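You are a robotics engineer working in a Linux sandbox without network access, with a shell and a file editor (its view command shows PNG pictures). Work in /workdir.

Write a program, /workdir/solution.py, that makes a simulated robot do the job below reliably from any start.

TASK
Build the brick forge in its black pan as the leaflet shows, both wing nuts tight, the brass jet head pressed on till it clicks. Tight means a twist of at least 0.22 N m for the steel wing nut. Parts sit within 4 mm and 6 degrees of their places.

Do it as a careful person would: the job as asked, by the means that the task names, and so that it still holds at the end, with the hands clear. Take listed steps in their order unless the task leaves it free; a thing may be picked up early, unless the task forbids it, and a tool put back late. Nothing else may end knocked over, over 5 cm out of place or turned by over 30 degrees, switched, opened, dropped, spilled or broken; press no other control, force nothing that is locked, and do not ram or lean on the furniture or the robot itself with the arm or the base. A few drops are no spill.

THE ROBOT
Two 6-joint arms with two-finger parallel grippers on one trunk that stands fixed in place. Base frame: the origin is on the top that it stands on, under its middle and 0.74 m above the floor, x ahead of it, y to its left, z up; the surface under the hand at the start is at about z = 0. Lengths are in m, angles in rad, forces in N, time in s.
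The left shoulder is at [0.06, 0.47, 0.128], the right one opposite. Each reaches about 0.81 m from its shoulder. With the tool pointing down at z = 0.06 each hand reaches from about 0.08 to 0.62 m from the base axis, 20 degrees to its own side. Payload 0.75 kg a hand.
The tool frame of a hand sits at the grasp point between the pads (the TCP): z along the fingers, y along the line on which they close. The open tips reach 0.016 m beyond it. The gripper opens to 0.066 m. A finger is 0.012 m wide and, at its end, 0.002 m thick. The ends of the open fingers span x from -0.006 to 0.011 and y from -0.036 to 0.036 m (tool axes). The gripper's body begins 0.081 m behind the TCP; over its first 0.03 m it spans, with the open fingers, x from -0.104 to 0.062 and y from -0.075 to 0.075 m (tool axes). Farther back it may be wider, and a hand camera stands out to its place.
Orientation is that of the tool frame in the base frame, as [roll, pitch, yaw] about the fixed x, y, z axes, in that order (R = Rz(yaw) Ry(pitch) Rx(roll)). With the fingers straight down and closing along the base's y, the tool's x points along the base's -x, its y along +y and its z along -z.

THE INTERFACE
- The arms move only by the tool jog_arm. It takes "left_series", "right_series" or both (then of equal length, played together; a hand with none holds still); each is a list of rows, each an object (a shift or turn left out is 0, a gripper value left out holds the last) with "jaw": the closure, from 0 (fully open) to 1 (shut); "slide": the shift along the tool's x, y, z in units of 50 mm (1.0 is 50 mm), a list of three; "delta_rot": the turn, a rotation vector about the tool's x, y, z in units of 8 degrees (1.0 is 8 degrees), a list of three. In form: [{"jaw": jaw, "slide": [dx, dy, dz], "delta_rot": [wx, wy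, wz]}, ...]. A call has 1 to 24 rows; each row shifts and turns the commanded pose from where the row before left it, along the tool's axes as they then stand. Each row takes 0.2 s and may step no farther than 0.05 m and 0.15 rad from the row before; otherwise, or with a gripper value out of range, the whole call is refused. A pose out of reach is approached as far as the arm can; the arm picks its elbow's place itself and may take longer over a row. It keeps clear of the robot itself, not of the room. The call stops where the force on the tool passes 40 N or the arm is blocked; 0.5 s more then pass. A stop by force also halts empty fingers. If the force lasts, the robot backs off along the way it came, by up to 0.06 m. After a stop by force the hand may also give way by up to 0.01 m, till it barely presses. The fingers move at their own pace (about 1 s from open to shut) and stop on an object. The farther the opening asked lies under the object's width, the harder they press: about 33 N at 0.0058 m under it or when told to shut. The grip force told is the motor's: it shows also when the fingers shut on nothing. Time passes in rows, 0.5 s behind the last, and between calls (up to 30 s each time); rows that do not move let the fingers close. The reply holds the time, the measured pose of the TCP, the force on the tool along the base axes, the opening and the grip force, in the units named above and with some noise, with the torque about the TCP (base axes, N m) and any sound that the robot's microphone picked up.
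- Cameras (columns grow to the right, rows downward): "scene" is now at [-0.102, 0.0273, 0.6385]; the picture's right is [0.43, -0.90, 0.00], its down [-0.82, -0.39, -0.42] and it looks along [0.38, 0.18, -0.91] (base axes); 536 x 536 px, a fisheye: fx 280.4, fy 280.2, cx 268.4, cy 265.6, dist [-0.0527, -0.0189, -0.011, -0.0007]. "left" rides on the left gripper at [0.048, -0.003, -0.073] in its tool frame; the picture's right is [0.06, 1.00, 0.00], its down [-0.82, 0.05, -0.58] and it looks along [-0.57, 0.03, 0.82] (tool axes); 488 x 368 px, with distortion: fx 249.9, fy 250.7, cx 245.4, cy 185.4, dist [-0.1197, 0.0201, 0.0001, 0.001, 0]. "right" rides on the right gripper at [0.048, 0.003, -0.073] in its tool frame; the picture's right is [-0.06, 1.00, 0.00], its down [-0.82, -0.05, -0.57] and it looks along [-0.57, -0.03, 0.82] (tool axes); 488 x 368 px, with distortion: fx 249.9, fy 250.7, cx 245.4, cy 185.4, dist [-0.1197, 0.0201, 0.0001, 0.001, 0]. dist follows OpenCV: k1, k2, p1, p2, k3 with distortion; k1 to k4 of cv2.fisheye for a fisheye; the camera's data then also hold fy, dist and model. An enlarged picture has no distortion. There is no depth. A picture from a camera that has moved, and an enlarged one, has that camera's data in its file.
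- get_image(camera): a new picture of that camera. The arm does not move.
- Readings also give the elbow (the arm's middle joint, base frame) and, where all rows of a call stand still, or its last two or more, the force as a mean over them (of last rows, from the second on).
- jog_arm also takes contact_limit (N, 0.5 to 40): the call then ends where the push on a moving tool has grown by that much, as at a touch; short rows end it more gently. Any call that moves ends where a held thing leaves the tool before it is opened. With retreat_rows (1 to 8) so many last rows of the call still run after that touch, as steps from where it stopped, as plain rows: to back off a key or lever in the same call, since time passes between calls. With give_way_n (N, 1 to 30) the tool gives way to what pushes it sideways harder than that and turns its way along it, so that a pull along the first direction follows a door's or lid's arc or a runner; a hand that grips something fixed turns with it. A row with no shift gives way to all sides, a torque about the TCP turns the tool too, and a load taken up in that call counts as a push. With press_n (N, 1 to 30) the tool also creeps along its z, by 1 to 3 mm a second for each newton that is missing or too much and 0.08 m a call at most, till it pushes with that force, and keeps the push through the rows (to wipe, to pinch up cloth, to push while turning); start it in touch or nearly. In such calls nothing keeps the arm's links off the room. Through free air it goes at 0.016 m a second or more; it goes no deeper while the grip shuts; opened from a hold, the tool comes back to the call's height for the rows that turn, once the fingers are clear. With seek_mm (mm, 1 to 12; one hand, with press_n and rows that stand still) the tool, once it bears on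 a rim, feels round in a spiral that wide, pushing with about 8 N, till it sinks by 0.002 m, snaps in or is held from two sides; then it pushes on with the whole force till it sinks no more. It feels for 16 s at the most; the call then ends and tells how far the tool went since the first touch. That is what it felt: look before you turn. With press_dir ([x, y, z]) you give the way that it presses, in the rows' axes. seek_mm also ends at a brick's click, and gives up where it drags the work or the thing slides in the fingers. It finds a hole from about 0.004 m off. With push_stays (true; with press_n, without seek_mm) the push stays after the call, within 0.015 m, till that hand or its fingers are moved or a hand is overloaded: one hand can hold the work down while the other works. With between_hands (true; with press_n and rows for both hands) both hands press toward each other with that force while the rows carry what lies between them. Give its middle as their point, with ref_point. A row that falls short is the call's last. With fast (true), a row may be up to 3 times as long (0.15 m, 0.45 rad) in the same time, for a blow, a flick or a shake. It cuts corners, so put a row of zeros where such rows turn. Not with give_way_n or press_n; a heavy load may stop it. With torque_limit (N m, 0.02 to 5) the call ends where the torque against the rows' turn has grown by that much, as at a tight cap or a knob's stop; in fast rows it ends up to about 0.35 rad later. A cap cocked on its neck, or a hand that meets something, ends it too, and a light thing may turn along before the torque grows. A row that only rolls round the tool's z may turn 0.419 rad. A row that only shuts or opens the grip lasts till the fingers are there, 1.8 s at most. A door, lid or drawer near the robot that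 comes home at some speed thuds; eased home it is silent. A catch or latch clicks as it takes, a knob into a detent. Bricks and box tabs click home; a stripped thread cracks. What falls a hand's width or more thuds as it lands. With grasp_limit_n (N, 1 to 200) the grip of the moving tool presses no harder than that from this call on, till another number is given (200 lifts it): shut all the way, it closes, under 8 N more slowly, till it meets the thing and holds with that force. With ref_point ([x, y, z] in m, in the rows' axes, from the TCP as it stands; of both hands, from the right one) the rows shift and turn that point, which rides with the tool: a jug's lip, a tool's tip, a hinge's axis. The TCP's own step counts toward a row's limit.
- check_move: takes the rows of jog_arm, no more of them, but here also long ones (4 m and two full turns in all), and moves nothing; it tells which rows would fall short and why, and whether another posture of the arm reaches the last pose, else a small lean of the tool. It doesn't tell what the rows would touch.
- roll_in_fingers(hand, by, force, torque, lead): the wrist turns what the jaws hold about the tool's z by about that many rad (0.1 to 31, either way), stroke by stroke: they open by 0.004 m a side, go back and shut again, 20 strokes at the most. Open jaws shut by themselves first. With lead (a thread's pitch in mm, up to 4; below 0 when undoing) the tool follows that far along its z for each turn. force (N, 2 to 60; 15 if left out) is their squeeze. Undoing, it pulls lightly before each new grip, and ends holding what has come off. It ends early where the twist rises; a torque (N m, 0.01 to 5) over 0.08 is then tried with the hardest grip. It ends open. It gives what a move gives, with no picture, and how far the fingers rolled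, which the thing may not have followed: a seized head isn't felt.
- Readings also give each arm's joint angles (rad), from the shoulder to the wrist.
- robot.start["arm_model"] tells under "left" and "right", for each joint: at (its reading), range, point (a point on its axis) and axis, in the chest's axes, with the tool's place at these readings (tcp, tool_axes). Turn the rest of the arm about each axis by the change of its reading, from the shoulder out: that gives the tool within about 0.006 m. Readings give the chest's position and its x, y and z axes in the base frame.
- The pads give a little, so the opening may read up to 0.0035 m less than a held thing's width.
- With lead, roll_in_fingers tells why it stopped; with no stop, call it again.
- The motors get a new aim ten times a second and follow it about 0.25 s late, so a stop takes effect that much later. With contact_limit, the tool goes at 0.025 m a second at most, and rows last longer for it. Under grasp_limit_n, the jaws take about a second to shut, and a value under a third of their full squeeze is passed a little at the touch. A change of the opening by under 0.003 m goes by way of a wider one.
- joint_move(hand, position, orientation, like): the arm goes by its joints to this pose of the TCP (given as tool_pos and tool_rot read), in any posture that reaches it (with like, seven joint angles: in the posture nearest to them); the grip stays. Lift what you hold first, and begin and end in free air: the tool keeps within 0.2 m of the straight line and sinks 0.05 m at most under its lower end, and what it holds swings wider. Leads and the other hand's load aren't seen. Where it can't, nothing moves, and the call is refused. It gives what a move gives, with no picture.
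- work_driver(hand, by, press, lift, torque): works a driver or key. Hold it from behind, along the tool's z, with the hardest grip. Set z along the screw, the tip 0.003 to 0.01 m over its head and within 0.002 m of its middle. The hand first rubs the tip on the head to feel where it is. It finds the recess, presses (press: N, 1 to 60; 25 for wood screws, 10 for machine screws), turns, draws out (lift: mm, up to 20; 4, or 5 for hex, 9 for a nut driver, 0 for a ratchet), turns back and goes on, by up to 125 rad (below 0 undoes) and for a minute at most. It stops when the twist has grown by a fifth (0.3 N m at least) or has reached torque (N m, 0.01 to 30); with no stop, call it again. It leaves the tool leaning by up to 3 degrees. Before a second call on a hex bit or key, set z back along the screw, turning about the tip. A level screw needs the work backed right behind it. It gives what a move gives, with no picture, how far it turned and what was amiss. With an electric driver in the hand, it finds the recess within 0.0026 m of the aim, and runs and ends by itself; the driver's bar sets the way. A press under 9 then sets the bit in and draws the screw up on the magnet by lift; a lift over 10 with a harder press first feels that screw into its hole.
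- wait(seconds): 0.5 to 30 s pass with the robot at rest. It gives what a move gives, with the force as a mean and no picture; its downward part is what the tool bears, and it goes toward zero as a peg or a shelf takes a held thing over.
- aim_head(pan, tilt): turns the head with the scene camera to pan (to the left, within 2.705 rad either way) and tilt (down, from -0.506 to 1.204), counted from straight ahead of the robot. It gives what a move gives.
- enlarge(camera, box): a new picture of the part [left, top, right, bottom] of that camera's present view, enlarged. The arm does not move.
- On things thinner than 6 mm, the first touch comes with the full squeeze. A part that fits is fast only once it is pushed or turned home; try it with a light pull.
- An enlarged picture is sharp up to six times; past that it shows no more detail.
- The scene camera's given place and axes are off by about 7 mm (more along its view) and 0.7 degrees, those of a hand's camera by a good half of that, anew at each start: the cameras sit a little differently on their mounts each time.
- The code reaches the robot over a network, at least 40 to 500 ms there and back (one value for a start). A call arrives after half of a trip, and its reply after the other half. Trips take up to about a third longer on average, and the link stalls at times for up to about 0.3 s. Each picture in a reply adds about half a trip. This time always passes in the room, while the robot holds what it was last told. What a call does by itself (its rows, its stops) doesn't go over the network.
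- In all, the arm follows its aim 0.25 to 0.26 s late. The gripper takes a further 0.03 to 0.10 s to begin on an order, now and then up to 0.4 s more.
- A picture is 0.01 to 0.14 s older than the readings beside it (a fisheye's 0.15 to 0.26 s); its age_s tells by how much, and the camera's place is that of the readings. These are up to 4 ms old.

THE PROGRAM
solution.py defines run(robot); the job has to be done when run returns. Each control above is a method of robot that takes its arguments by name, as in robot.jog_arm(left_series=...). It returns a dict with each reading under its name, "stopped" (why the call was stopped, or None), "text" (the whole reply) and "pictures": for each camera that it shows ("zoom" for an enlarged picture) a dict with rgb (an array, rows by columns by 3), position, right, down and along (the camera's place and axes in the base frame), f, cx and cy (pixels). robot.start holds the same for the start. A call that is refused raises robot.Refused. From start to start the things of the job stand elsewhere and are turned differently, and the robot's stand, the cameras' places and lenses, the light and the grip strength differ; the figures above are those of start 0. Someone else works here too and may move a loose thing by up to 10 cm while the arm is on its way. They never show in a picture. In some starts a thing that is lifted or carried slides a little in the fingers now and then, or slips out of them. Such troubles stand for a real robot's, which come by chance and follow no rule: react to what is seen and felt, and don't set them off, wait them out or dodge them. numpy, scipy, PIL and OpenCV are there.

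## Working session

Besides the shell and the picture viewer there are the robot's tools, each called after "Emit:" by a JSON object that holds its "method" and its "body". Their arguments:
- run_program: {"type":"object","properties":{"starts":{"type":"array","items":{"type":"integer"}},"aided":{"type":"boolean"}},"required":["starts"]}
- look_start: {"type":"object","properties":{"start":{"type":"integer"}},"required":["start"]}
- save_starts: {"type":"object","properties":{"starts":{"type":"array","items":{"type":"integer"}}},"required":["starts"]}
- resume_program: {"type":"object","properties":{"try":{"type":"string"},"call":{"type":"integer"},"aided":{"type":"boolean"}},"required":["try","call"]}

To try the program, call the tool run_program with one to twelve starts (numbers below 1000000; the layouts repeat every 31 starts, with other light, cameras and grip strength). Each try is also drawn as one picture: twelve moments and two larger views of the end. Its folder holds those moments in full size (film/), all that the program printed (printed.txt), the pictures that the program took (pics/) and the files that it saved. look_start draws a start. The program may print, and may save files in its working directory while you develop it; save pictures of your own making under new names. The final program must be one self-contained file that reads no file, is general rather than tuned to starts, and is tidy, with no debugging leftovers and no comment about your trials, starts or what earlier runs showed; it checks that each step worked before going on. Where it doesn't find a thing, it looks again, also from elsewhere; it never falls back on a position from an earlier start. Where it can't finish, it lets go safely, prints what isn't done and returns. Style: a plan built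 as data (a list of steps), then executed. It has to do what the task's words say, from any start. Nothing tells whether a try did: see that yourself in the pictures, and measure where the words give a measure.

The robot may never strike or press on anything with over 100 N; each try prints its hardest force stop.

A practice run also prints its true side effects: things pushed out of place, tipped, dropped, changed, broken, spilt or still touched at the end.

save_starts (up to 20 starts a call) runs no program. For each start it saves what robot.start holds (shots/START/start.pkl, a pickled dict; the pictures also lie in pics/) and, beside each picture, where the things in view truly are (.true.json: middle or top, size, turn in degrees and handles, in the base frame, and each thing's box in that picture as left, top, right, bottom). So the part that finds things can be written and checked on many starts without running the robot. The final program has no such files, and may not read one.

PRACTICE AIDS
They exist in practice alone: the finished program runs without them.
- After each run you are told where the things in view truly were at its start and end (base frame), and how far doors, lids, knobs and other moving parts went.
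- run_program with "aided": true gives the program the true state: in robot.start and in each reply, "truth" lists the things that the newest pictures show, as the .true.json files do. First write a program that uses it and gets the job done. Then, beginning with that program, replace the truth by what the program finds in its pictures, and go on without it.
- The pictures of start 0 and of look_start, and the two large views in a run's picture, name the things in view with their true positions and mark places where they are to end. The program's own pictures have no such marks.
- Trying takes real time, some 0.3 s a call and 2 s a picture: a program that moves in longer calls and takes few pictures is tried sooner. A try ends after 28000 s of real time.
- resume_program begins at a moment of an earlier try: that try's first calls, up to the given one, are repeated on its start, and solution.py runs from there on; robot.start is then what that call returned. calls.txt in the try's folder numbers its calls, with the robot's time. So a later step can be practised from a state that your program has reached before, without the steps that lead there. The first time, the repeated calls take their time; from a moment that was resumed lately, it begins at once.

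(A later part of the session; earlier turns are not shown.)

```bash
cd /workdir; wc -l src/p*.py; ls dev runs | head -120; cat solution.py | head -20
```

```text
   106 src/p0_head.py
   205 src/p1_shapes.py
   156 src/p2_see.py
   171 src/p3_arm.py
   177 src/p4_world.py
   135 src/p5_route.py
    96 src/p6_find.py
   757 src/p7_job.py
   290 src/p8_steps.py
  2093 total
dev:
__pycache__
ba0.py
ba0b.py
ba1.pkl
ba1.py
ba2.pkl
ba2.py
ba3.pkl
ba3.py
build.sh
cams.pkl
drops.py
dv.py
e1.py
e2.py
e3.py
ed.py
g2.py
grid.py
harness.py
jl.py
kfit.py
kin0.py
lagfit.py
lagfit2.py
lagfit3.py
lastpics.py
lg.py
lim.py
lim2.py
log.txt
mass.py
mass2.py
p7_old.txt
p7_prev.txt
p7_prev2.txt
plot.py
pull.py
re1.py
right.py
rt.py
run_first5.py
run_full.py
sceneT.pkl
sheet.py
sol.py
survey_truth.pkl
sv.py
t1.py
t10.py
t11.py
t12.py
t13.py
t14.py
t2.py
t20.py
t21.py
t22.py
t23.py
t24.py
t25.py
t26.py
t27.py
t3.py
t30.py
t31.py
t32.py
t33.py
t34.py
t35.py
t36.py
t4.py
t5.py
t6.py
t7.py
t8.py
t9.py
top.py
topple.py
vis0.py
vs.py
w0.pkl
x1.py
x2.py
x3.py
x4.py

runs:
002_start0
003_start0
004_start0
005_start0
006_start0
007_start32
007_start33
007_start34
007_start35
007_start37
007_start39
008_start0
009_start0
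010_start0
011_start0
012_start0
013_start0
014_start0
015_start0
016_start0
017_start0
018_start0
019_start62
019_start63
019_start64
019_start65
019_start66
019_start67
019_start68
019_start69
019_start70
import sys; sys.path.insert(0,'/workdir/dev')
from x4 import run
```

```bash
cd /workdir; cat src/p0*.py src/p1*.py
```

```text
"""Builds the brick forge in its pan, in the order of the leaflet.

One Kalman filter keeps the poses of all parts together with the errors of the
arms and cameras.  It is fed by fitting edge models of the parts to enlarged
pictures.  The job is the list PLAN; each step is checked before the next one.
Lengths are in m and angles in rad unless a name says otherwise.
"""
import itertools
from collections import namedtuple

import cv2
import numpy as np
from scipy.spatial import ConvexHull
from scipy.spatial.transform import Rotation

cv2.setNumThreads(1)
DEG = np.pi / 180
X, Y, Z = np.eye(3)


class Trouble(Exception):
    """An attempt did not work; it may be made again."""


# ---------------------------------------------------------------- rigid motions

def rot(vector):
    return Rotation.from_rotvec(np.asarray(vector, float)).as_matrix()


def rotvec(R):
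    return Rotation.from_matrix(R).as_rotvec()


def pose(R=np.eye(3), p=(0, 0, 0)):
    """Homogeneous transform; stacks of rotations or points give a stack."""
    R, p = np.asarray(R, float), np.asarray(p, float)
    T = np.zeros(np.broadcast_shapes(R.shape[:-2], p.shape[:-1]) + (4, 4))
    T[..., :3, :3], T[..., :3, 3], T[..., 3, 3] = R, p, 1
    return T


def shift(x=0.0, y=0.0, z=0.0):
    return pose(p=(x, y, z))


def turn(axis, angle):
    return pose(rot(np.multiply.outer(angle, axis)))


def planar(x, y, yaw, z=0.0):
    return pose(rot(yaw * Z), (x, y, z))


def inv(T):
    Rt = np.swapaxes(T[..., :3, :3], -1, -2)
    return pose(Rt, -(Rt @ T[..., :3, 3:])[..., 0])


def apply(T, points):
    return np.asarray(points) @ np.swapaxes(T[..., :3, :3], -1, -2) + (T[:3, 3] if T.ndim == 2 else T[:, None, :3, 3])


def twist(x):
    return pose(rot(x[3:]), x[:3])


def untwist(T):
    return np.r_[T[:3, 3], rotvec(T[:3, :3])]


def adjoint(T):
    """Carries a small motion (shift, turn) from the frame T to its parent frame."""
    R, A = T[:3, :3], np.zeros((6, 6))
    A[:3, :3] = A[3:, 3:] = R
    A[:3, 3:] = np.cross(T[:3, 3], R.T).T
    return A


def unit(v):
    return v / (np.linalg.norm(v, axis=-1, keepdims=True) + 1e-12)


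def wrap(angle, period=2 * np.pi):
    return (angle + period / 2) % period - period / 2


def heading(T):
    return np.arctan2(T[1, 0], T[0, 0])


def tilt(T):
    return np.arccos(np.clip(T[2, 2], -1, 1))


def level(covariance, T):
    """A covariance that is given in the table's axes, in the axes of a part at T."""
    A = adjoint(pose(T[:3, :3].T))
    return A @ covariance @ A.T


def spread(shift_mm, turn_deg):
    """Covariance of a small motion from standard deviations (one for all axes, or three)."""
    return np.diag(np.r_[np.ones(3) * shift_mm * 1e-3, np.ones(3) * turn_deg * DEG] ** 2)


# ---------------------------------------------------------------- shapes

COLOURS = dict(wood=(190, 135, 80), orange=(228, 140, 62), white=(215, 200, 172), black=(62, 54, 50),
               steel=(160, 158, 160), brass=(190, 135, 25), iron=(74, 60, 52), hole=(30, 24, 20),
               plank=(165, 120, 80), finger=(32, 28, 25), paper=(170, 165, 160), room=(110, 100, 88))


def features(rgb):
    """Brightness and two colour ratios on a log scale, so that steps do not depend on exposure."""
    log = np.log(np.asarray(rgb, np.float32) + 12)
    r, g, b = log[..., 0], log[..., 1], log[..., 2]
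    return np.stack([(r + g + b) / 3, 1.5 * (r - b), 2.0 * (r - g)], -1)


class Solid:
    """A convex piece.  Without a colour it only hides things; weight is the trust in its edges."""

    def __init__(self, points, colour=None, weight=1.0, rounding=0.0, radius=None):
        points = np.asarray(points, float)
        hull = ConvexHull(points)
        faces = hull.equations
        self.paint, self.colour = colour, features(COLOURS[colour]) if colour else np.full(3, np.nan)
        self.weight, self.rounding, self.radius = weight if colour else 0.0, rounding, radius
        self.matt = colour != 'brass'       # highlights hide the creases of a shiny piece
        self.planes = faces[np.unique(np.round(faces, 5) + 0.0, axis=0, return_index=True)[1]]
        self.triangles = points[hull.simplices]
        i, k = np.nonzero(hull.neighbors > np.arange(len(faces))[:, None])
        n1, n2 = faces[i, :3], faces[hull.neighbors[i, k], :3]
        edges = np.stack([self.triangles[i, (k + 1) % 3], self.triangles[i, (k + 2) % 3], n1, n2])
        self.edges = edges[:, (n1 * n2).sum(1) < 0.9999]
        self.middle, self.half = (points.max(0) + points.min(0)) / 2, np.ptp(points, axis=0) / 2
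        self.reach = np.linalg.norm(points - self.middle, axis=1).max()

    def hit(self, origin, rays):
        """Indices of the rays that meet the solid, their lengths and the normals met."""
        c = self.middle - origin
        k = np.flatnonzero(c @ c - (rays @ c) ** 2 < self.reach ** 2)
        slope = rays[k] @ self.planes[:, :3].T
        t = -(self.planes[:, :3] @ origin + self.planes[:, 3]) / np.where(slope == 0, 1e-12, slope)
        entries = np.where(slope < 0, t, -np.inf)
        near = entries.max(1)
        ok = (near > 0) & (near < np.where(slope >= 0, t, np.inf).min(1))
        return k[ok], near[ok], self.planes[entries[ok].argmax(1), :3]

    def gap(self, points):
        """Distance of points (one a column) from the solid, never overstated; below zero inside it."""
        d = np.abs(points - self.middle[:, None])
        d = np.array([np.hypot(d[0], d[1]) - self.radius, d[2] - self.half[2]]) if self.radius else d - self.half[:, None]
        outline = np.linalg.norm(np.maximum(d, 0), axis=0) + np.minimum(d.max(0), 0)
        return outline if self.radius else np.maximum(outline, (self.planes[:, :3] @ points + self.planes[:, 3:]).max(0))

    def skin(self, step):
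        points = []
        for a, b, c in self.triangles:
            n = int(np.linalg.norm([a - b, b - c, c - a], axis=1).max() / step * 1.5) + 1
            u, v = np.nonzero(np.add.outer(np.arange(n + 1), np.arange(n + 1)) <= n)
            points.append(a + np.outer(u / n, b - a) + np.outer(v / n, c - a))
        points = np.vstack([self.edges[0], self.edges[1]] + points)
        return points[np.unique(np.round(points / step), axis=0, return_index=True)[1]]


def box(xs, ys, zs, *look, **options):
    return Solid(list(itertools.product(xs, ys, zs)), *look, **options)


def lathe(profile, colour=None, weight=1.0, at=(0, 0), sides=24, phase=0.0):
    angles = phase + np.arange(sides) * 2 * np.pi / sides
    points = [(at[0] + r * np.cos(a), at[1] + r * np.sin(a), z) for r, z in profile for a in angles]
    return Solid(points, colour, weight, radius=max(r for r, _ in profile))


def cylinder(r, z0, z1, *look, **options):
    return lathe([(r, z0), (r, z1)], *look, **options)


def slices(*levels):
    return [(x, y, z) for z, xs, ys in levels for x in xs for y in ys]


def brick(sx, sy, sz, colour):
    levels = ((0.0015, 0), (0.0003, 0.004), (0.0003, sz))
    corners = [(a * (sx / 2 - inset), b * (sy / 2 - inset), z) for inset, z in levels for a in (-1, 1) for b in (-1, 1)]
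    return [Solid(corners, colour, rounding=0.0017)]


FLOOR_Z = 0.028     # top of the pan's plate
ROOF_Z = 0.113      # top of the walls
STRAP_Z = 0.0255    # top of the roof's strap over the roof's underside
COLLAR_Z = 0.061
ROD_Y, ROD_Z = 0.089, 0.1515
PITCH = 0.00125
FLANGE_Z, TUBE_Z = 0.052, 0.115
HUB_R, HUB_Z = 0.0093, 0.0132


def pan_shape():
    """The pan; its origin is on the table between the rods and its x points to the back."""
    def rim(xs, ys, top):
        return box(xs, ys, (FLOOR_Z, top), 'black', 0.3)

    solids = [box((-0.1346, 0.097), (-0.104, 0.104), (FLOOR_Z - 0.003, FLOOR_Z), 'black'),
              rim((0.093, 0.096), (-0.0674, 0.0674), 0.0432), rim((-0.0955, -0.0925), (-0.0674, 0.0674), 0.0355),
              rim((-0.132, -0.129), (-0.0395, 0.0395), 0.038)]
    for s in (-1, 1):
        solids += [lathe([(0.004, FLOOR_Z), (0.004, ROD_Z - 0.001), (0.003, ROD_Z)], 'steel', at=(0, s * ROD_Y), sides=16),
                   cylinder(0.0068, FLOOR_Z, FLOOR_Z + 0.006, 'steel', 0.4, at=(0, s * ROD_Y), sides=6, phase=np.pi / 2),
                   rim((-0.0955, 0.096), (s * 0.0644, s * 0.0674), 0.0432),
                   rim((-0.0925, 0.0588), (s * 0.0275, s * 0.0305), 0.0315),
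                   rim((-0.132, -0.0955), (s * 0.0365, s * 0.0395), 0.038)]
        for x in (-0.1113, 0.0737):
            solids += [box((x - 0.0123, x + 0.0123), (s * 0.08, s * 0.1282), (0, 0.0028), 'black'),
                       cylinder(0.0068, 0.0028, 0.0088, 'steel', 0.4, at=(x, s * 0.1163), sides=6)]
    return solids


def nut_shape():
    wing = [(0.008, 0.0035), (0.0213, 0.0085), (0.0236, 0.0225), (0.0215, 0.025), (0.0145, 0.025), (0.008, HUB_Z)]
    return [cylinder(HUB_R, 0, HUB_Z, 'steel'), cylinder(0.0053, HUB_Z, HUB_Z + 1e-4, 'hole')] + [
        Solid([(s * x, y, z) for x, z in wing for y in (-0.00225, 0.00225)], 'steel') for s in (-1, 1)]


SHAPES = dict(
    pan=pan_shape(),
    tile=brick(0.15, 0.0514, 0.0247, 'orange'),
    back=brick(0.126, 0.0314, 0.0847, 'white'),
    wall=brick(0.15, 0.0314, 0.0847, 'white'),
    door=brick(0.07, 0.0314, 0.0547, 'orange'),
    roof=[box((-0.0915, 0.0915), (-0.0627, 0.0627), (0, 0.025), 'white', rounding=0.0005),
          box((-0.0163, 0.0163), (-0.1035, 0.1035), (0.0225, STRAP_Z), 'iron'),
          cylinder(0.0142, STRAP_Z, COLLAR_Z, 'iron')],
    nut=nut_shape(),
    tube=[lathe([(0.0095, 0), (0.0104, 0.002), (0.0104, TUBE_Z - 0.0032), (0.009, TUBE_Z)], 'iron'),
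          cylinder(0.0145, FLANGE_Z, 0.0585, 'iron')],
    jet=[lathe([(0.0144, 0), (0.015, 0.0006), (0.0148, 0.033), (0.013, 0.0368), (0.0048, 0.0388)], 'brass'),
         lathe([(0.0048, 0.038), (0.0048, 0.0435), (0.0034, 0.0448)], 'brass'), cylinder(0.0034, 0.044, 0.054, 'brass')],
    leaflet=[Solid(slices((0, (-0.095, -0.093), (-0.21, 0.21)), (0.265, (0.056, 0.058), (-0.21, 0.21))), 'paper'),
             box((-0.093, 0.0965), (-0.21, 0.21), (0, 0.002), 'paper')])

SHOULDERS = dict(left=np.array([0.06, 0.47, 0.128]), right=np.array([0.06, -0.47, 0.128]))
OTHER = dict(left='right', right='left')
# The bench, its holder for the tube and the wall behind it, in the frame of the pan, which is bolted to the bench.
TABLE = [box((-0.46, 0.34), (-0.6, 0.6), (-0.03, 0), 'wood', 0)]
HOLDER = [box((-0.176, -0.129), (-0.441, -0.271), (0, 0.006), 'plank'), box((-0.176, -0.129), (-0.441, -0.392), (0.006, 0.04), 'iron')]
SHED = [box((0.36, 0.4), (-0.7, 0.7), (0, 1))]
TRUNK = [cylinder(0.06, 0, 0.03, sides=8), Solid(slices((0, (-0.03, 0.035), (-0.03, 0.03)), (0.4, (-0.14, -0.08), (-0.03, 0.03))))]
TRUNK += [cylinder(r, 0, top, at=p[:2], sides=8) for p in SHOULDERS.values() for r, top in ((0.115, 0.025), (0.075, 0.16))]
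TRUNK += [box((x - 0.21, x), (y - 0.06, y + 0.06), (0, 0.085)) for x, y, _ in SHOULDERS.values()]


def finger_shape(s):
    """One finger in the tool's axes, with its pad at y = 0."""
    tip = (0.016, (-0.003, 0.009), (0, s * 0.001))
    middle = (-0.032, (-0.025, 0.020), (s * 0.004, s * 0.025))
    root = (-0.055, (-0.032, 0.028), (s * 0.008, s * 0.028))
    carriage = (-0.075, (-0.03, 0.026), (s * 0.008, s * 0.04))
    return [Solid(slices(tip, middle), 'finger'), Solid(slices(middle, root)), Solid(slices(root, carriage))]


FINGERS = {s: finger_shape(s) for s in (-1, 1)}
PALM = [box((-0.026, 0.018), (-0.076, 0.076), (-0.102, -0.071)), box((-0.042, 0.022), (-0.032, 0.032), (-0.22, -0.1)),
        box((-0.12, -0.035), (-0.03, 0.03), (-0.15, -0.095))]
LENS = [box((0.018, 0.061), (-0.014, 0.014), (-0.09, -0.066))]
LINK = [box((-0.035, 0.035), (-0.045, 0.045), (-0.02, 0.32))]


def skin(solids, step):
    return np.vstack([solid.skin(step) for solid in solids])


FINGER_SKINS = {s: skin(FINGERS[s], 0.007) for s in FINGERS}
PALM_SKIN = skin(PALM + LENS, 0.016)
SKINS = {kind: skin(solids, 0.01) for kind, solids in SHAPES.items() if kind not in ('pan', 'leaflet')}


def finger_points(opening):
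    return np.vstack([points + s * opening / 2 * Y for s, points in FINGER_SKINS.items()])


def lying(kind, R):
    """Pose of a part that is turned by R and lies on the table with its middle over the origin."""
    points = apply(R, SKINS[kind])
    return pose(p=-np.r_[(points.max(0) + points.min(0))[:2] / 2, points[:, 2].min()]) @ R


# The ways in which a part may rest so that it can be gripped; the first is upright.
ON_END, ON_SIDE = turn(Y, np.pi / 2), turn(X, np.pi / 2)
FALLS = dict(door=[ON_END, ON_SIDE], tube=[ON_END], jet=[ON_END],
             nut=[turn(Y, pitch * DEG) @ turn(Z, roll * DEG) for pitch, roll in ((90, 74), (90, 106), (121, 90))])
RESTS = {kind: [np.eye(4)] + [lying(kind, R) for R in FALLS.get(kind, [])] for kind in SHAPES}
# Further ways in which a part may lie after a fall: its tilts about its x and about its y (degrees).
ASKEW = {kind: [lying(kind, turn(axis, angle * DEG)) for axis, angles in zip((X, Y), tilts) for angle in angles]
         for kind, tilts in dict(tile=((30,), (15,)), back=((90, 25, 55), (15,)), wall=((90, 25, 55), (15,)), roof=((15,), (15,)),
                                 door=((25, 60), (25, 60)), tube=((), (70, 110)), jet=(), nut=()).items()}


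def attitude(kind, T):
    """The number of the rest that a part at T is nearest to."""
    return int(np.argmax([rest[2, :3] @ T[2, :3] for rest in RESTS[kind]]))


def ground(kind, T):
    """The frame under the middle of a part at T that is level if the part lies in one of its rests."""
    return T @ inv(RESTS[kind][attitude(kind, T)])
```

```bash
cd /workdir; cat src/p5*.py
```

```text
# ---------------------------------------------------------------- clearance and routes

DOWN = turn(Y, np.pi)


def tool_pose(p, yaw=0.0, lean=0.0):
    """Fingers down and closing across the heading yaw; a lean above zero points them along that heading."""
    return pose(p=p) @ turn(Z, yaw) @ turn(Y, -lean) @ DOWN


def within_reach(side, Ts):
    q = backward(side, Ts)
    return ((q > LIMITS[0]) & (q < LIMITS[1])).all(-1)


def over_table(Ts, opening):
    fingers, palm = (Ts[:, 2, :3] @ points.T + Ts[:, 2, 3:] for points in (finger_points(opening), PALM_SKIN))
    return (fingers.min(1) > -0.001) & (palm.min(1) > 0.01)


def eased(side, Ts):
    """The tool poses, where need be leaned away from the shoulder by the least angle that brings them within reach."""
    outward = unit((Ts[..., :3, 3] - SHOULDERS[side]) * (1, 1, 0))
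    result, due = Ts, ~within_reach(side, Ts)
    for lean in np.arange(1, 9) * 1.5 * DEG if due.any() else ():
        leaned = pose(rot(lean * np.cross(outward, Z)) @ Ts[..., :3, :3], Ts[..., :3, 3])
        helps = due & within_reach(side, leaned)
        result, due = np.where(helps[..., None, None], leaned, result), due & ~helps
    return result


def line(A, B, step=0.02, swing=0.1):
    """Poses from A (left out) straight to B."""
    shift_by, turn_by = B[:3, 3] - A[:3, 3], rotvec(B[:3, :3] @ A[:3, :3].T)
    count = int(max(np.linalg.norm(shift_by) / step, np.linalg.norm(turn_by) / swing)) + 1
    u = np.arange(1, count + 1)[:, None] / count
    return pose(rot(u * turn_by) @ A[:3, :3], A[:3, 3] + u * shift_by)


def clearance(Ts, points, obstacles, horizon=0.03):
    """For each pose, the least gap between the points carried with it and the obstacles."""
    gaps, middle = np.full((len(Ts), len(points)), horizon), points.mean(0)
    reach = np.linalg.norm(points - middle, axis=1).max() + horizon
    for T, solids in obstacles:
        local = inv(T) @ Ts
        low = np.min([solid.middle - solid.half for solid in solids], 0)[:, None] - horizon
        high = np.max([solid.middle + solid.half for solid in solids], 0)[:, None] + horizon
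        centres = (local[:, :3, :3] @ middle + local[:, :3, 3]).T
        near = np.flatnonzero(np.linalg.norm(centres - centres.clip(low, high), axis=0) < reach)
        cloud = local[near, :3, :3] @ points.T + local[near, :3, 3:]
        i, j = np.nonzero(((cloud > low) & (cloud < high)).all(1))
        cloud = np.ascontiguousarray(cloud[i, :, j].T)
        for solid in solids if len(i) else ():
            k = np.flatnonzero((np.abs(cloud - solid.middle[:, None]) < solid.half[:, None] + horizon).all(0))
            gaps[near[i[k]], j[k]] = np.minimum(gaps[near[i[k]], j[k]], solid.gap(cloud[:, k]))
    return gaps.min(1)


class Terrain:
    """Height of what stands on the table, widened by a margin."""

    CELL, CORNER, CELLS = 0.003, np.array([-0.3, -0.81]), (400, 540)

    def __init__(self, obstacles, margin):
        heights = np.zeros(self.CELLS, np.float32)
        for T, solids in obstacles:
            for solid in solids:
                cells = self.cells(apply(T, solid.edges[:2].reshape(-1, 3)))
                i, j = np.mgrid[tuple(slice(a, b + 1) for a, b in zip(cells.min(0), cells.max(0)))].reshape(2, -1)
                planes = solid.planes @ inv(T)
                upward = np.where(np.abs(planes[:, 2]) < 1e-6, 1e-6, planes[:, 2])
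                levels = (0.002 - (np.c_[i, j] * self.CELL + self.CORNER) @ planes[:, :2].T - planes[:, 3]) / upward
                top, bottom = levels[:, upward > 0].min(1), levels[:, upward < 0].max(1)
                heights[i, j] = np.maximum(heights[i, j], np.where(top > bottom, top - 0.002, 0))
        width = 2 * round(margin / self.CELL) + 1
        self.heights = cv2.dilate(heights, cv2.getStructuringElement(cv2.MORPH_ELLIPSE, (width, width)))

    def cells(self, points):
        return np.rint((points[..., :2] - self.CORNER) / self.CELL).astype(int).clip(0, np.array(self.CELLS) - 1)

    def headroom(self, Ts, points):
        """For each pose, how far the points carried with it could sink before they touch."""
        cloud = apply(Ts, points)
        cells = self.cells(cloud)
        return (cloud[..., 2] - self.heights[cells[..., 0], cells[..., 1]]).min(-1)


def to_polar(side, T):
    """The wrist's bearing, distance and height from the shoulder; the tool's yaw from that bearing, its lean and roll."""
    x, y, z = T[:3, 3] - HAND * T[:3, 2] - SHOULDERS[side]
    yaw, pitch, roll = Rotation.from_matrix((T @ DOWN)[:3, :3]).as_euler('ZYX')
    return np.array([np.arctan2(y, x), np.hypot(x, y), z, wrap(yaw - np.arctan2(y, x)), pitch, roll])


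def from_polar(side, v):
    bearing, distance, z, yaw, pitch, roll = v.T
    wrist = SHOULDERS[side] + np.c_[distance * np.cos(bearing), distance * np.sin(bearing), z]
    return pose(Rotation.from_euler('ZYX', np.c_[yaw + bearing, pitch, roll]).as_matrix(), wrist) @ DOWN @ shift(z=HAND)


def routes(side, A, B, points, terrain, margin, cruise=0.0, detours=60):
    """Yields ever better routes that lead the points from A to B over the terrain: three legs of tool poses each.

    The legs go up, across and down.  The way across is the direct one or a detour, and height costs extra.
    It keeps the points at least at the height cruise where the arm can reach that high.
    """
    a, b = to_polar(side, A), to_polar(side, B)
    scale, random, best = np.array([0.45, 1, 0, 0.12, 0.25, 0.25]), np.random.default_rng(0), np.inf
    for attempt in range(detours + 1):
        share = np.sort(random.uniform(0.1, 0.9, (attempt and 1 + attempt % 2, 1)), 0)
        vias = a + share * (b - a)
        vias[:, :2] += random.normal(0, (0.15, 0.07), (len(vias), 2))
        vias[:, 3] += random.normal(0, 0.3, len(vias)) * (b[3] - a[3])
        corners = [a, *vias, b]
        v = np.vstack([a] + [np.linspace(p, q, int(np.linalg.norm((q - p) * scale) / 0.012) + 2)[1:]
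                             for p, q in zip(corners, corners[1:])])
        if len(v) > best or v[:, 1].min() < 0.12:
            continue
        v[:, 2] = 0
        Ts = from_polar(side, v)
        ground = -apply(Ts, points)[..., 2].min(1)
        ceiling = np.sqrt(np.maximum(0.597 ** 2 - v[:, 1] ** 2, 0))
        need = np.maximum(margin - terrain.headroom(Ts, points), np.minimum(ground + cruise, ceiling))
        need[[0, -1]] = np.maximum(need[[0, -1]], (a[2], b[2]))
        steps = np.arange(len(v))
        v[:, 2] = (need - 0.012 * np.maximum(np.abs(steps[:, None] - steps) - 1, 0)).max(1)
        hull = np.minimum(np.maximum.accumulate(v[:, 2]), np.maximum.accumulate(v[::-1, 2])[::-1])
        v[:, 2] = np.maximum(need, np.minimum(hull, ceiling))
        Ts = from_polar(side, v)
        cost = len(v) + (0 if cruise else np.sum(v[:, 2] - ground) / 0.05)
        if cost < best and within_reach(side, Ts).all() and np.abs(np.diff(backward(side, Ts), axis=0)).max() < 1:
            best = cost
            yield [line(A, Ts[0]), Ts[1:], line(Ts[-1], B)]
```

```bash
cd /workdir; sed -n 1,380p src/p7*.py
```

```text
# ---------------------------------------------------------------- looking

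HOVER = 0.06
AROUND = np.array([X, Y, Z, -X, -Y, -Z])
PARKED = {side: tool_pose(p + (0.22, 0.04 * np.sign(p[1]), 0.19), np.sign(p[1]) * 0.18) for side, p in SHOULDERS.items()}
# Where a hand searches from: its distance from the shoulder, and its bearing, yaw and lean toward the middle (degrees).
LOOKOUTS = [[(0.52, 28, 85, 20)], [(0.25, 0, 0, 0), (0.44, 10, 70, 0), (0.44, 40, 20, 0), (0.3, 70, 100, 0), (0.2, 40, 160, 0)]]
SIGHTED = spread(np.array([5, 5, 0.2]), np.array([0.1, 0.1, 6]))
NUDGED = spread(np.array([3, 3, 0.2]), np.array([0.1, 0.1, 3]))
FALLEN, PROPPED = spread(2.5, 2.5), spread(3, 7)
SLIDE = spread(np.array([4, 0.2, 4]), np.array([0.7, 5, 1.0]))
YAWS = {kind: np.arange(*degrees) * DEG for kind, degrees in dict(
    brick=(0, 180, 7.5), fallen=(0, 360, 10), tube=(0, 1), jet=(0, 1), pan=(-30, 31, 5), leaflet=(-30, 31, 3)).items()}


class Eyes:
    """Keeps the belief about the world up to date."""

    def __init__(self, robot):
        self.robot, self.world = robot, World(robot)
        self.arms, self.lens = self.world.arms, robot.start['pictures']['scene']
        self.frames = {side: (0, 0, *np.shape(robot.start['pictures'][side]['rgb'])[1::-1]) for side in self.arms}
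        self.placed, self.begun = [], False

    def loose(self):
        return [name for name in self.world.poses if name not in self.placed and name not in self.world.holder]

    def missing(self):
        return [name for name in PARTS if name not in self.world.poses]

    def scene_view(self, points, least=90):
        """An enlarged picture of the scene camera that holds these points."""
        lens, Q = self.lens, apply(inv(self.world.at('scene')), points)
        angle = np.arctan2(np.hypot(Q[:, 0], Q[:, 1]), Q[:, 2])
        radius = lens['f'] * angle * np.polyval(np.r_[lens['dist'][::-1], 1], angle ** 2)
        pixels = unit(Q[:, :2]) * radius[:, None] + (lens['cx'], lens['cy'])
        middle, half = (pixels.max(0) + pixels.min(0)) / 2, max(np.ptp(pixels, axis=0).max() + 12, least) / 2
        return self.world.picture('scene', np.r_[middle - half, middle + half])

    def table_views(self):
        return [self.scene_view(np.array(list(itertools.product(xs, ys, (0, 0.09)))))
                for xs in ((0.27, 0.68), (-0.04, 0.3)) for ys in ((0.14, 0.59), (-0.25, 0.25), (-0.59, -0.14))]

    def hand_view(self, side):
        return self.world.picture(side, self.frames[side])

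    def outline(self, names):
        return np.vstack([apply(self.world.at(name), solid.edges[0]) for name in names for solid in SHAPES[PARTS[name]]])

    def study(self, view, names):
        """Measures the named parts in a view; returns the fits of those that show."""
        fits = {name: self.world.measure(view, name) for name in names}
        return {name: fit for name, fit in fits.items() if fit}

    def weigh(self, name, views):
        """Measures a part in the views, in the order that suits them all best.  Above zero: it is there."""
        before, results = self.world.belief(), []
        for order in itertools.permutations(views):
            self.world.believe(before)
            fits = [fit for view in order for fit in self.study(view, [name]).values()]
            results.append((sum(fit.count * (fit.share - 0.5) for fit in fits), self.world.belief()))
            if all(fit.share > 0.7 for fit in fits):
                break
        score, belief = max(results, key=lambda row: row[0])
        self.world.believe(belief)
        return score

    def look(self, side, name, also=()):
        """Looks at a part with this hand's camera and the scene camera.  Tells whether it is where expected."""
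        views = [self.hand_view(side), self.scene_view(self.outline([name, *also]))]
        for view in views:
            self.study(view, [other for other in self.placed if other != name])
        return self.weigh(name, views) > 0

    def seek(self, side, name, near):
        """Searches for a part near a point."""
        self.world.forget(name)
        self.find([name], [self.hand_view(side), self.scene_view(near + 0.12 * AROUND)])

    def see_lying(self, side, name):
        """Tells apart, from nearby, the ways of lying that look alike from afar."""
        world, kind, view = self.world, PARTS[name], self.hand_view(side)
        before, under, found = world.belief(), ground(kind, world.at(name)), []
        under = inv(world.at('pan')) @ planar(*under[:2, 3], heading(under), under[2, 3])
        for rest, yaw in itertools.product(RESTS[kind][1:], (0, np.pi)):
            world.believe(before)
            world.seat(name, 'pan', under @ turn(Z, yaw) @ rest, FALLEN + level(SIGHTED, rest) / 2)
            fit = world.measure(view, name)
            found.append((fit.share if fit else 0, world.belief()))
        share, belief = max(found, key=lambda row: row[0])
        world.believe(belief if share > 0.6 else before)

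    def expect(self, side, name):
        """Looks at a loose part.  If it is not there, it is sought nearby."""
        if not self.look(side, name):
            self.seek(side, name, self.world.at(name)[:3, 3])
            raise Trouble(f'the {name} is not where it should be')

    def vacated(self, names):
        """Those of the named things in whose place the scene camera sees the bare table."""
        if not names:
            return []
        clues = Clues(self.scene_view(self.outline(names)), self.world.scene('scene', names))
        gone = [name for name in names if clues.vacant(self.world.at(name), PARTS[name])]
        return gone if len(names) == 1 else [name for name in gone if self.vacated([name])]

    def candidates(self, kind, sources):
        """Yields poses at which the colours suggest a thing of this kind, whether it lies askew there, and the source.

        Once the job has begun, a part may also have fallen against or onto other things.
        """
        upset = self.begun and kind in ASKEW
        grounds = [[(self.world.at('pan'), HOLDER[:1])] if 'pan' in self.world.poses else []] + [self.world.part_solids()[1:]] * upset
        terrains = [Terrain(ground, 0) for ground in grounds]
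        for number, rest in enumerate(RESTS[kind] + (ASKEW[kind] if upset else [])):
            yaws = YAWS['fallen'] if number else YAWS.get(kind, YAWS['brick'])
            for heaped, terrain in enumerate(terrains):
                found = [(*sighting, clues) for clues in sources for sighting in clues.sightings(kind, rest, terrain, yaws)]
                found = [row for row in found if not heaped or row[1][2, 3] > rest[2, 3] + 0.007]
                for _, T, clues in sorted(found, key=lambda row: -row[0])[:8]:
                    yield T, heaped or number >= len(RESTS[kind]), clues

    def find(self, names, views, least=1.28):
        """Searches the views for things whose place is not known.  A clear sighting scores nearly 2."""
        world = self.world
        for view in views:
            view.T = world.at(view.camera)
        sources = [Clues(view, world.scene(view.camera)) for view in views] if names else []
        for name in names:
            kind, best = PARTS[name], (1.0 if name == 'leaflet' else least, None, None, None)
            for T, askew, clues in self.candidates(kind, sources):
                doubt = level(SIGHTED, T) + askew * PROPPED
                world.put(name, T, doubt)
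                fit = world.measure(clues.view, name, need=np.inf)
                world.forget(name)
                if fit and fit.share > 0.5:
                    seen = T @ twist(fit.motion)
                    against = min([other.support(seen, kind) for other in sources if other.view.camera != clues.view.camera] + [0])
                    score = fit.share + clues.support(seen, kind) + against - 0.1 * askew
                    resting = planar(*seen[:2, 3], heading(seen @ inv(T)), T[2, 3]) @ pose(T[:3, :3])
                    best = max(best, (score, seen if askew else resting, doubt, clues.view), key=lambda row: row[0])
                if best[0] > 1.8:
                    break
            _, T, doubt, view = best
            if view:
                world.put(name, T, doubt)
                world.measure(view, name)
                for clues in sources:
                    clues.view.T = world.at(clues.view.camera)
                    clues.add(world.at(name), SHAPES[kind])


# ---------------------------------------------------------------- moving

MARGINS = 0.032, 0.022, 0.015, 0.01     # a route keeps the widest of these that the arm's reach allows


class Mover(Eyes):
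    """Moves the hands, with what they hold, by the belief about the world."""

    def obstacles(self, but=()):
        return self.world.part_solids(but) + ([(self.world.at('pan'), SHED)] if 'pan' in self.world.poses else [])

    def held(self, side):
        return [name for name, holder in self.world.holder.items() if holder == side]

    def carried_points(self, side):
        return np.vstack([finger_points(self.arms[side].opening), PALM_SKIN]
                         + [apply(self.world.poses[name], SKINS[PARTS[name]]) for name in self.held(side)])

    def follow(self, side, Ts, **options):
        stopped = self.arms[side].follow(self.world.joints(side, Ts), **options)
        if stopped:
            raise Trouble(f'the {side} arm was {stopped}')

    def move(self, side, goal, step, **options):
        self.follow(side, line(self.world.tool(side), eased(side, goal), step), **options)

    def travel(self, side, goal):
        """Takes the hand, and what it holds, over and around everything to the tool pose goal."""
        arm = self.arms[side]
        arm.sync()
        if not within_reach(side, self.world.tool(side)):
            arm.follow([arm.q.clip(LIMITS[0] + 0.08, LIMITS[1] - 0.08)])
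        held, start = self.held(side), self.world.tool(side)
        obstacles = self.obstacles(held) + self.world.hand_solids(OTHER[side])
        for room in MARGINS:
            found = list(routes(side, start, eased(side, goal), self.carried_points(side), Terrain(obstacles, 0.8 * room), room,
                                cruise=0.15 if room > 0.02 and not held else 0))
            if found:
                break
        else:
            raise Trouble(f'no way for the {side} hand')
        up, across, down = found[-1]
        stride = 1 if held else int(room / 0.01)
        for leg in (up, across[::-stride][::-1], down):
            if np.abs(leg[-1] - self.world.tool(side)).max() > 0.004 or len(leg) > 2:
                self.follow(side, leg)

    def park(self, side):
        if np.linalg.norm(self.world.tool(side)[:3, 3] - PARKED[side][:3, 3]) > 0.06:
            self.travel(side, PARKED[side])

    def foot(self, side):
        """Points in the tool's frame that matter most when the hand goes down: the held part's foot, or the fingertips."""
        for name in self.held(side):
            x, y, _ = SHAPES[PARTS[name]][0].half
            return apply(self.world.poses[name], [(a * x, b * y, 0) for a in (-0.8, 0.8) for b in (-0.8, 0.8)])
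        return np.array([(x, y, 0.01) for x in (-0.02, 0.02) for y in (-0.02, 0.02)])

    def miss(self, side, goal):
        """How far the foot is from its place at the tool pose goal; height counts less."""
        foot = self.foot(side)
        return np.linalg.norm((apply(goal, foot) - apply(self.world.tool(side), foot)) * (1, 1, 0.3), axis=1).max()

    def nudge(self, side, goal, free=True):
        """A short move of the foot toward goal with the least travel of the joints, sparing the sticky shoulder."""
        arm, T, frames = self.arms[side], self.world.tool(side), self.world.links(side)[0]
        here, there = apply(T, self.foot(side)), apply(goal, self.foot(side))
        weights = np.r_[np.tile((0.5, 0.5, 0.3), 4), np.full(3, 0.06)]
        A = weights[:, None] * np.vstack([screws(frames, p)[:3] for p in here] + [screws(frames, 0 * Z)[3:]])
        b = weights * np.r_[(there - here).ravel(), rotvec(goal[:3, :3] @ T[:3, :3].T)]
        damping = np.full(6, 0.02 ** 2)
        change = np.linalg.solve(A.T @ A + np.diag(damping), A.T @ b)
        if -0.3 * DEG < change[1] * arm.way[1] < 0 or change[1] < 0 and arm.overloaded():
            damping[1] = 1e3
            change = np.linalg.solve(A.T @ A + np.diag(damping), A.T @ b)
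        rows = int(np.abs(there - here).max() / 0.003) + 1
        stopped = arm.follow(np.linspace(arm.q, arm.q + change, rows + 1)[1:], free)
        if stopped:
            raise Trouble(f'the {side} arm was {stopped}')

    def bring(self, side, goal, tolerance, tries=8):
        """Moves the tool straight to goal and corrects it until the foot is there."""
        goal = eased(side, goal)
        if np.abs(goal - self.world.tool(side)).max() > 0.012:
            self.move(side, goal, 0.01)
        for _ in range(tries):
            if self.miss(side, goal) < tolerance:
                return
            self.nudge(side, goal)

    def look_from(self, side, p, yaw, lean=0.0):
        """A picture of the hand's camera from high over the table, or None where the hand cannot get there."""
        self.park(OTHER[side])
        goal = tool_pose(p, yaw, lean)
        if not within_reach(side, goal) or clearance(goal[None], self.carried_points(side), self.obstacles())[0] < 0.025:
            return None
        self.travel(side, goal)
        return self.hand_view(side)

    def calibrate(self, side):
        """Learns the errors of an arm and its camera from looks at the pan."""
        centre = self.world.at('pan')[:3, 3]
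        bearing = np.arctan2(*(centre - SHOULDERS[side])[1::-1])
        for swing, lean in ((-70, 0), (0, 15), (70, 0)):
            yaw = bearing + swing * DEG
            view = self.look_from(side, centre - rot(bearing * Z) @ X * 0.09 - rot(yaw * Z) @ X * 0.07 + 0.2 * Z, yaw, lean * DEG)
            if view:
                self.study(view, self.placed)

    def survey(self, **options):
        """Looks over the whole table, with the hands out of the way, for whatever is missing or has moved."""
        for side in self.arms:
            self.park(side)
        for name in self.vacated(self.loose()):
            self.world.forget(name)
        if self.missing():
            views = self.table_views()
            self.find([name for name in self.missing() if name == 'pan'], views)
            self.find(self.missing(), views, **options)

    def search(self):
        """Looks for what is still missing with the hands' cameras; at last, a doubtful sighting has to do."""
        for lookouts in LOOKOUTS:
            for side, shoulder in SHOULDERS.items():
                for distance, bearing, yaw, lean in lookouts:
                    inward = -np.sign(shoulder[1]) * DEG
                    p = shoulder * (1, 1, 0) + rot(inward * bearing * Z) @ X * distance + 0.21 * Z
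                    view = self.look_from(side, p, inward * yaw, lean * DEG) if self.missing() else None
                    if view:
                        self.study(view, self.placed)
                        self.find(self.missing(), [view])
        if self.missing():
            self.survey(least=1.05)


# ---------------------------------------------------------------- picking and setting down

# The pads take a part that lies in the pose rest across the y there, with the TCP at this height and at one of these
# shifts along x.  A fallen part is then turned about that y into its rest with the number righted.
Grip = namedtuple('Grip', 'width height shifts rest righted', defaults=((0,), np.eye(4), None))
# Mass, whether the part is round where it is gripped, the number of turns that leave it the same, and its grips.
Kind = namedtuple('Kind', 'mass round symmetry grips')
KINDS = dict(
    tile=Kind(0.39, False, 2, [Grip(0.052, 0.026)]),
    back=Kind(0.3, False, 2, [Grip(0.032, 0.075)]),
    wall=Kind(0.35, False, 2, [Grip(0.032, 0.075, (0, -0.008, -0.016))]),
    door=Kind(0.25, False, 2, [Grip(0.032, 0.06, (0, -0.02)), Grip(0.032, 0.045, (0,), RESTS['door'][1], 0),
                               Grip(0.055, 0.023, (0,), RESTS['door'][2], 1)]),
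    roof=Kind(0.6, True, 2, [Grip(0.0284, 0.049)]),
    nut=Kind(0.03, False, 2, [Grip(2 * HUB_R, 0.0195), Grip(0.047, 0.022, (0,), turn(Z, np.pi / 2))]
             + [Grip(0.047, 0, (0,), shift(-0.011) @ rest, righted) for rest, righted in zip(RESTS['nut'][1:], (0, 0, 1))]
             + [Grip(0.0045, 0.029, (0,), shift(wing)) for wing in (-0.0185, 0.0185)]),
    tube=Kind(0.1, True, 12, [Grip(0.021, 0.097), Grip(0.021, 0.119), Grip(0.021, 0.0145, (0,), shift(-0.03) @ RESTS['tube'][1], 0)]),
    jet=Kind(0.1, True, 12, [Grip(0.03, 0.024), Grip(0.03, 0.04), Grip(0.03, 0.015, (0,), RESTS['jet'][1], 0)]))
LEANS = np.array([0, 10, 20, 27, 34, 41, 48, -15, -27, -34]) * DEG
TIPPING = np.array([34, 41, 48, 55, -34, -41, -48, -55]) * DEG
ROLLS = np.arange(-35, 36, 5) * DEG     # of a hand that takes a brick aslant, about the brick's length
WEDGED = 22         # N of pull that no loose part withstands
AIMS = (0, 0), (0, 0), (0.002, 0), (-0.002, 0), (0, 0.002), (0, -0.002)     # tried in turn where a part meets a rim

# A part of this kind goes to the pose place in the frame of the part base.  It comes by way of lead @ place,
# and would first meet a rim at the height touch over its place.  The hand may lean by the angles leans.
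Step = namedtuple('Step', 'title action kind base place lead touch leans grip', defaults=(None,) * 5 + (LEANS, 0))
# One way to do a step: the part, the hand, its opening and its pose in the part's frame.  The place is one of
# the poses that look the same as the step's own, spot.
Task = namedtuple('Task', 'cost name side opening tool base place lead touch spot grip', defaults=(None,) * 2)
# A part is slid over the table: the hand takes it at the pose tool and follows the path, both in the frame of the part as it lay.
Drag = namedtuple('Drag', 'cost name side opening tool path')


def cheapest(tasks):
    return min((task for task in tasks if task and np.isfinite(task.cost)), key=lambda task: task.cost, default=None)


class Job(Mover):
    """Picks parts up and sets them down."""

    def __init__(self, robot):
        super().__init__(robot)
        self.done, self.tried = [], []      # the tasks of the steps done, and those begun for the present one
        self.turned = {}                    # how far each nut has been turned on its rod
        self.wedged = None                  # the part that did not follow a pull
        self.widths = {}                    # of each part between the pads, as it was last picked up

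    def grasps(self, step):
        """Tool poses in the part's frame and their costs, which are infinite where the hand would end in the table."""
        spec, grip = KINDS[step.kind], KINDS[step.kind].grips[step.grip]
        yaws, tools, costs = np.arange(0, 360, 30 if spec.round and grip.righted is None else 180) * DEG, [], []
        ends = inv(self.world.at('pan')) @ self.world.at(step.base) @ step.place @ turn(Z, np.array([0, np.pi]))
        for yaw, lean, dx in itertools.product(yaws, step.leans, grip.shifts):
            height = max(grip.height, 0.001 - apply(tool_pose(0 * Z, 0, lean), FINGER_SKINS[1])[:, 2].min())
            tools.append(inv(grip.rest) @ turn(Z, yaw) @ tool_pose((dx * np.sign(lean), 0, height), 0, lean))
            cost = abs(lean) + (lean < 0) * 0.5 + (lean > 0.8) * 0.2 - 15 * dx + 0.3 * bool(step.grip)
            costs.append(cost if over_table(ends @ tools[-1], grip.width).any() else np.inf)
        return np.array(tools), np.array(costs)

    def rate(self, side, Ts, opening, obstacles):
        """Cost of standing at each tool pose: it grows near obstacles and limits, and is infinite at them."""
        q, cost = backward(side, Ts), np.full(len(Ts), np.inf)
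        k = np.flatnonzero(within_reach(side, Ts) & over_table(Ts, opening))
        if len(k):
            gap = np.minimum(clearance(Ts[k], finger_points(opening), obstacles, 0.01),
                             clearance(Ts[k], PALM_SKIN, obstacles, 0.016) - 0.006)
            cost[k] = (np.where(gap < 0.001, np.inf, np.maximum(0.01 - gap, 0) * 150)
                       + np.maximum(0.75 - q[k, 2], 0) * 3 + np.maximum(np.abs(q[k, 5]) - 2.5, 0))
        return cost

    def drawn_out(self, name, source):
        """Where a part at source has to be slid to before it can be lifted: out from under the pan's plate."""
        plate, points = (self.world.at('pan'), SHAPES['pan'][:1]), SKINS[PARTS[name]]
        low = points[apply(source, points)[:, 2] < FLOOR_Z - 0.001]
        over = Terrain([plate], 0.006)
        if apply(source, points)[:, 2].min() > 0.012 or Terrain([plate], 0.003).headroom(source, low) > -0.003:
            return source
        others = [(T, [solid for solid in solids if solid is not plate[1][0]]) for T, solids in self.obstacles([name])]
        best = np.inf, source
        for angle in np.arange(0, 360, 15) * DEG:
            Ts = pose(p=np.outer(np.arange(1, 26) * 0.004, rot(angle * Z) @ X)) @ source
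            clear = np.flatnonzero(over.headroom(Ts, low) > -0.003)
            if len(clear):
                gap = clearance(Ts[:clear[0] + 1], points, others, 0.01)
                best = min(best, (0.004 * clear[0] - 4 * gap.min() - 4 * gap[-1], Ts[clear[0]]), key=lambda row: row[0])
        return best[1]

    def taking(self, step, name, source, obstacles):
        """For each hand, the cost of each grasp of the part at the pose source, and the opening to come with."""
        (tools, costs), free, found = self.grasps(step), self.drawn_out(name, source), {}
        openings = np.minimum(KINDS[step.kind].grips[step.grip].width + np.array([0.02, 0.008]), OPEN)
```

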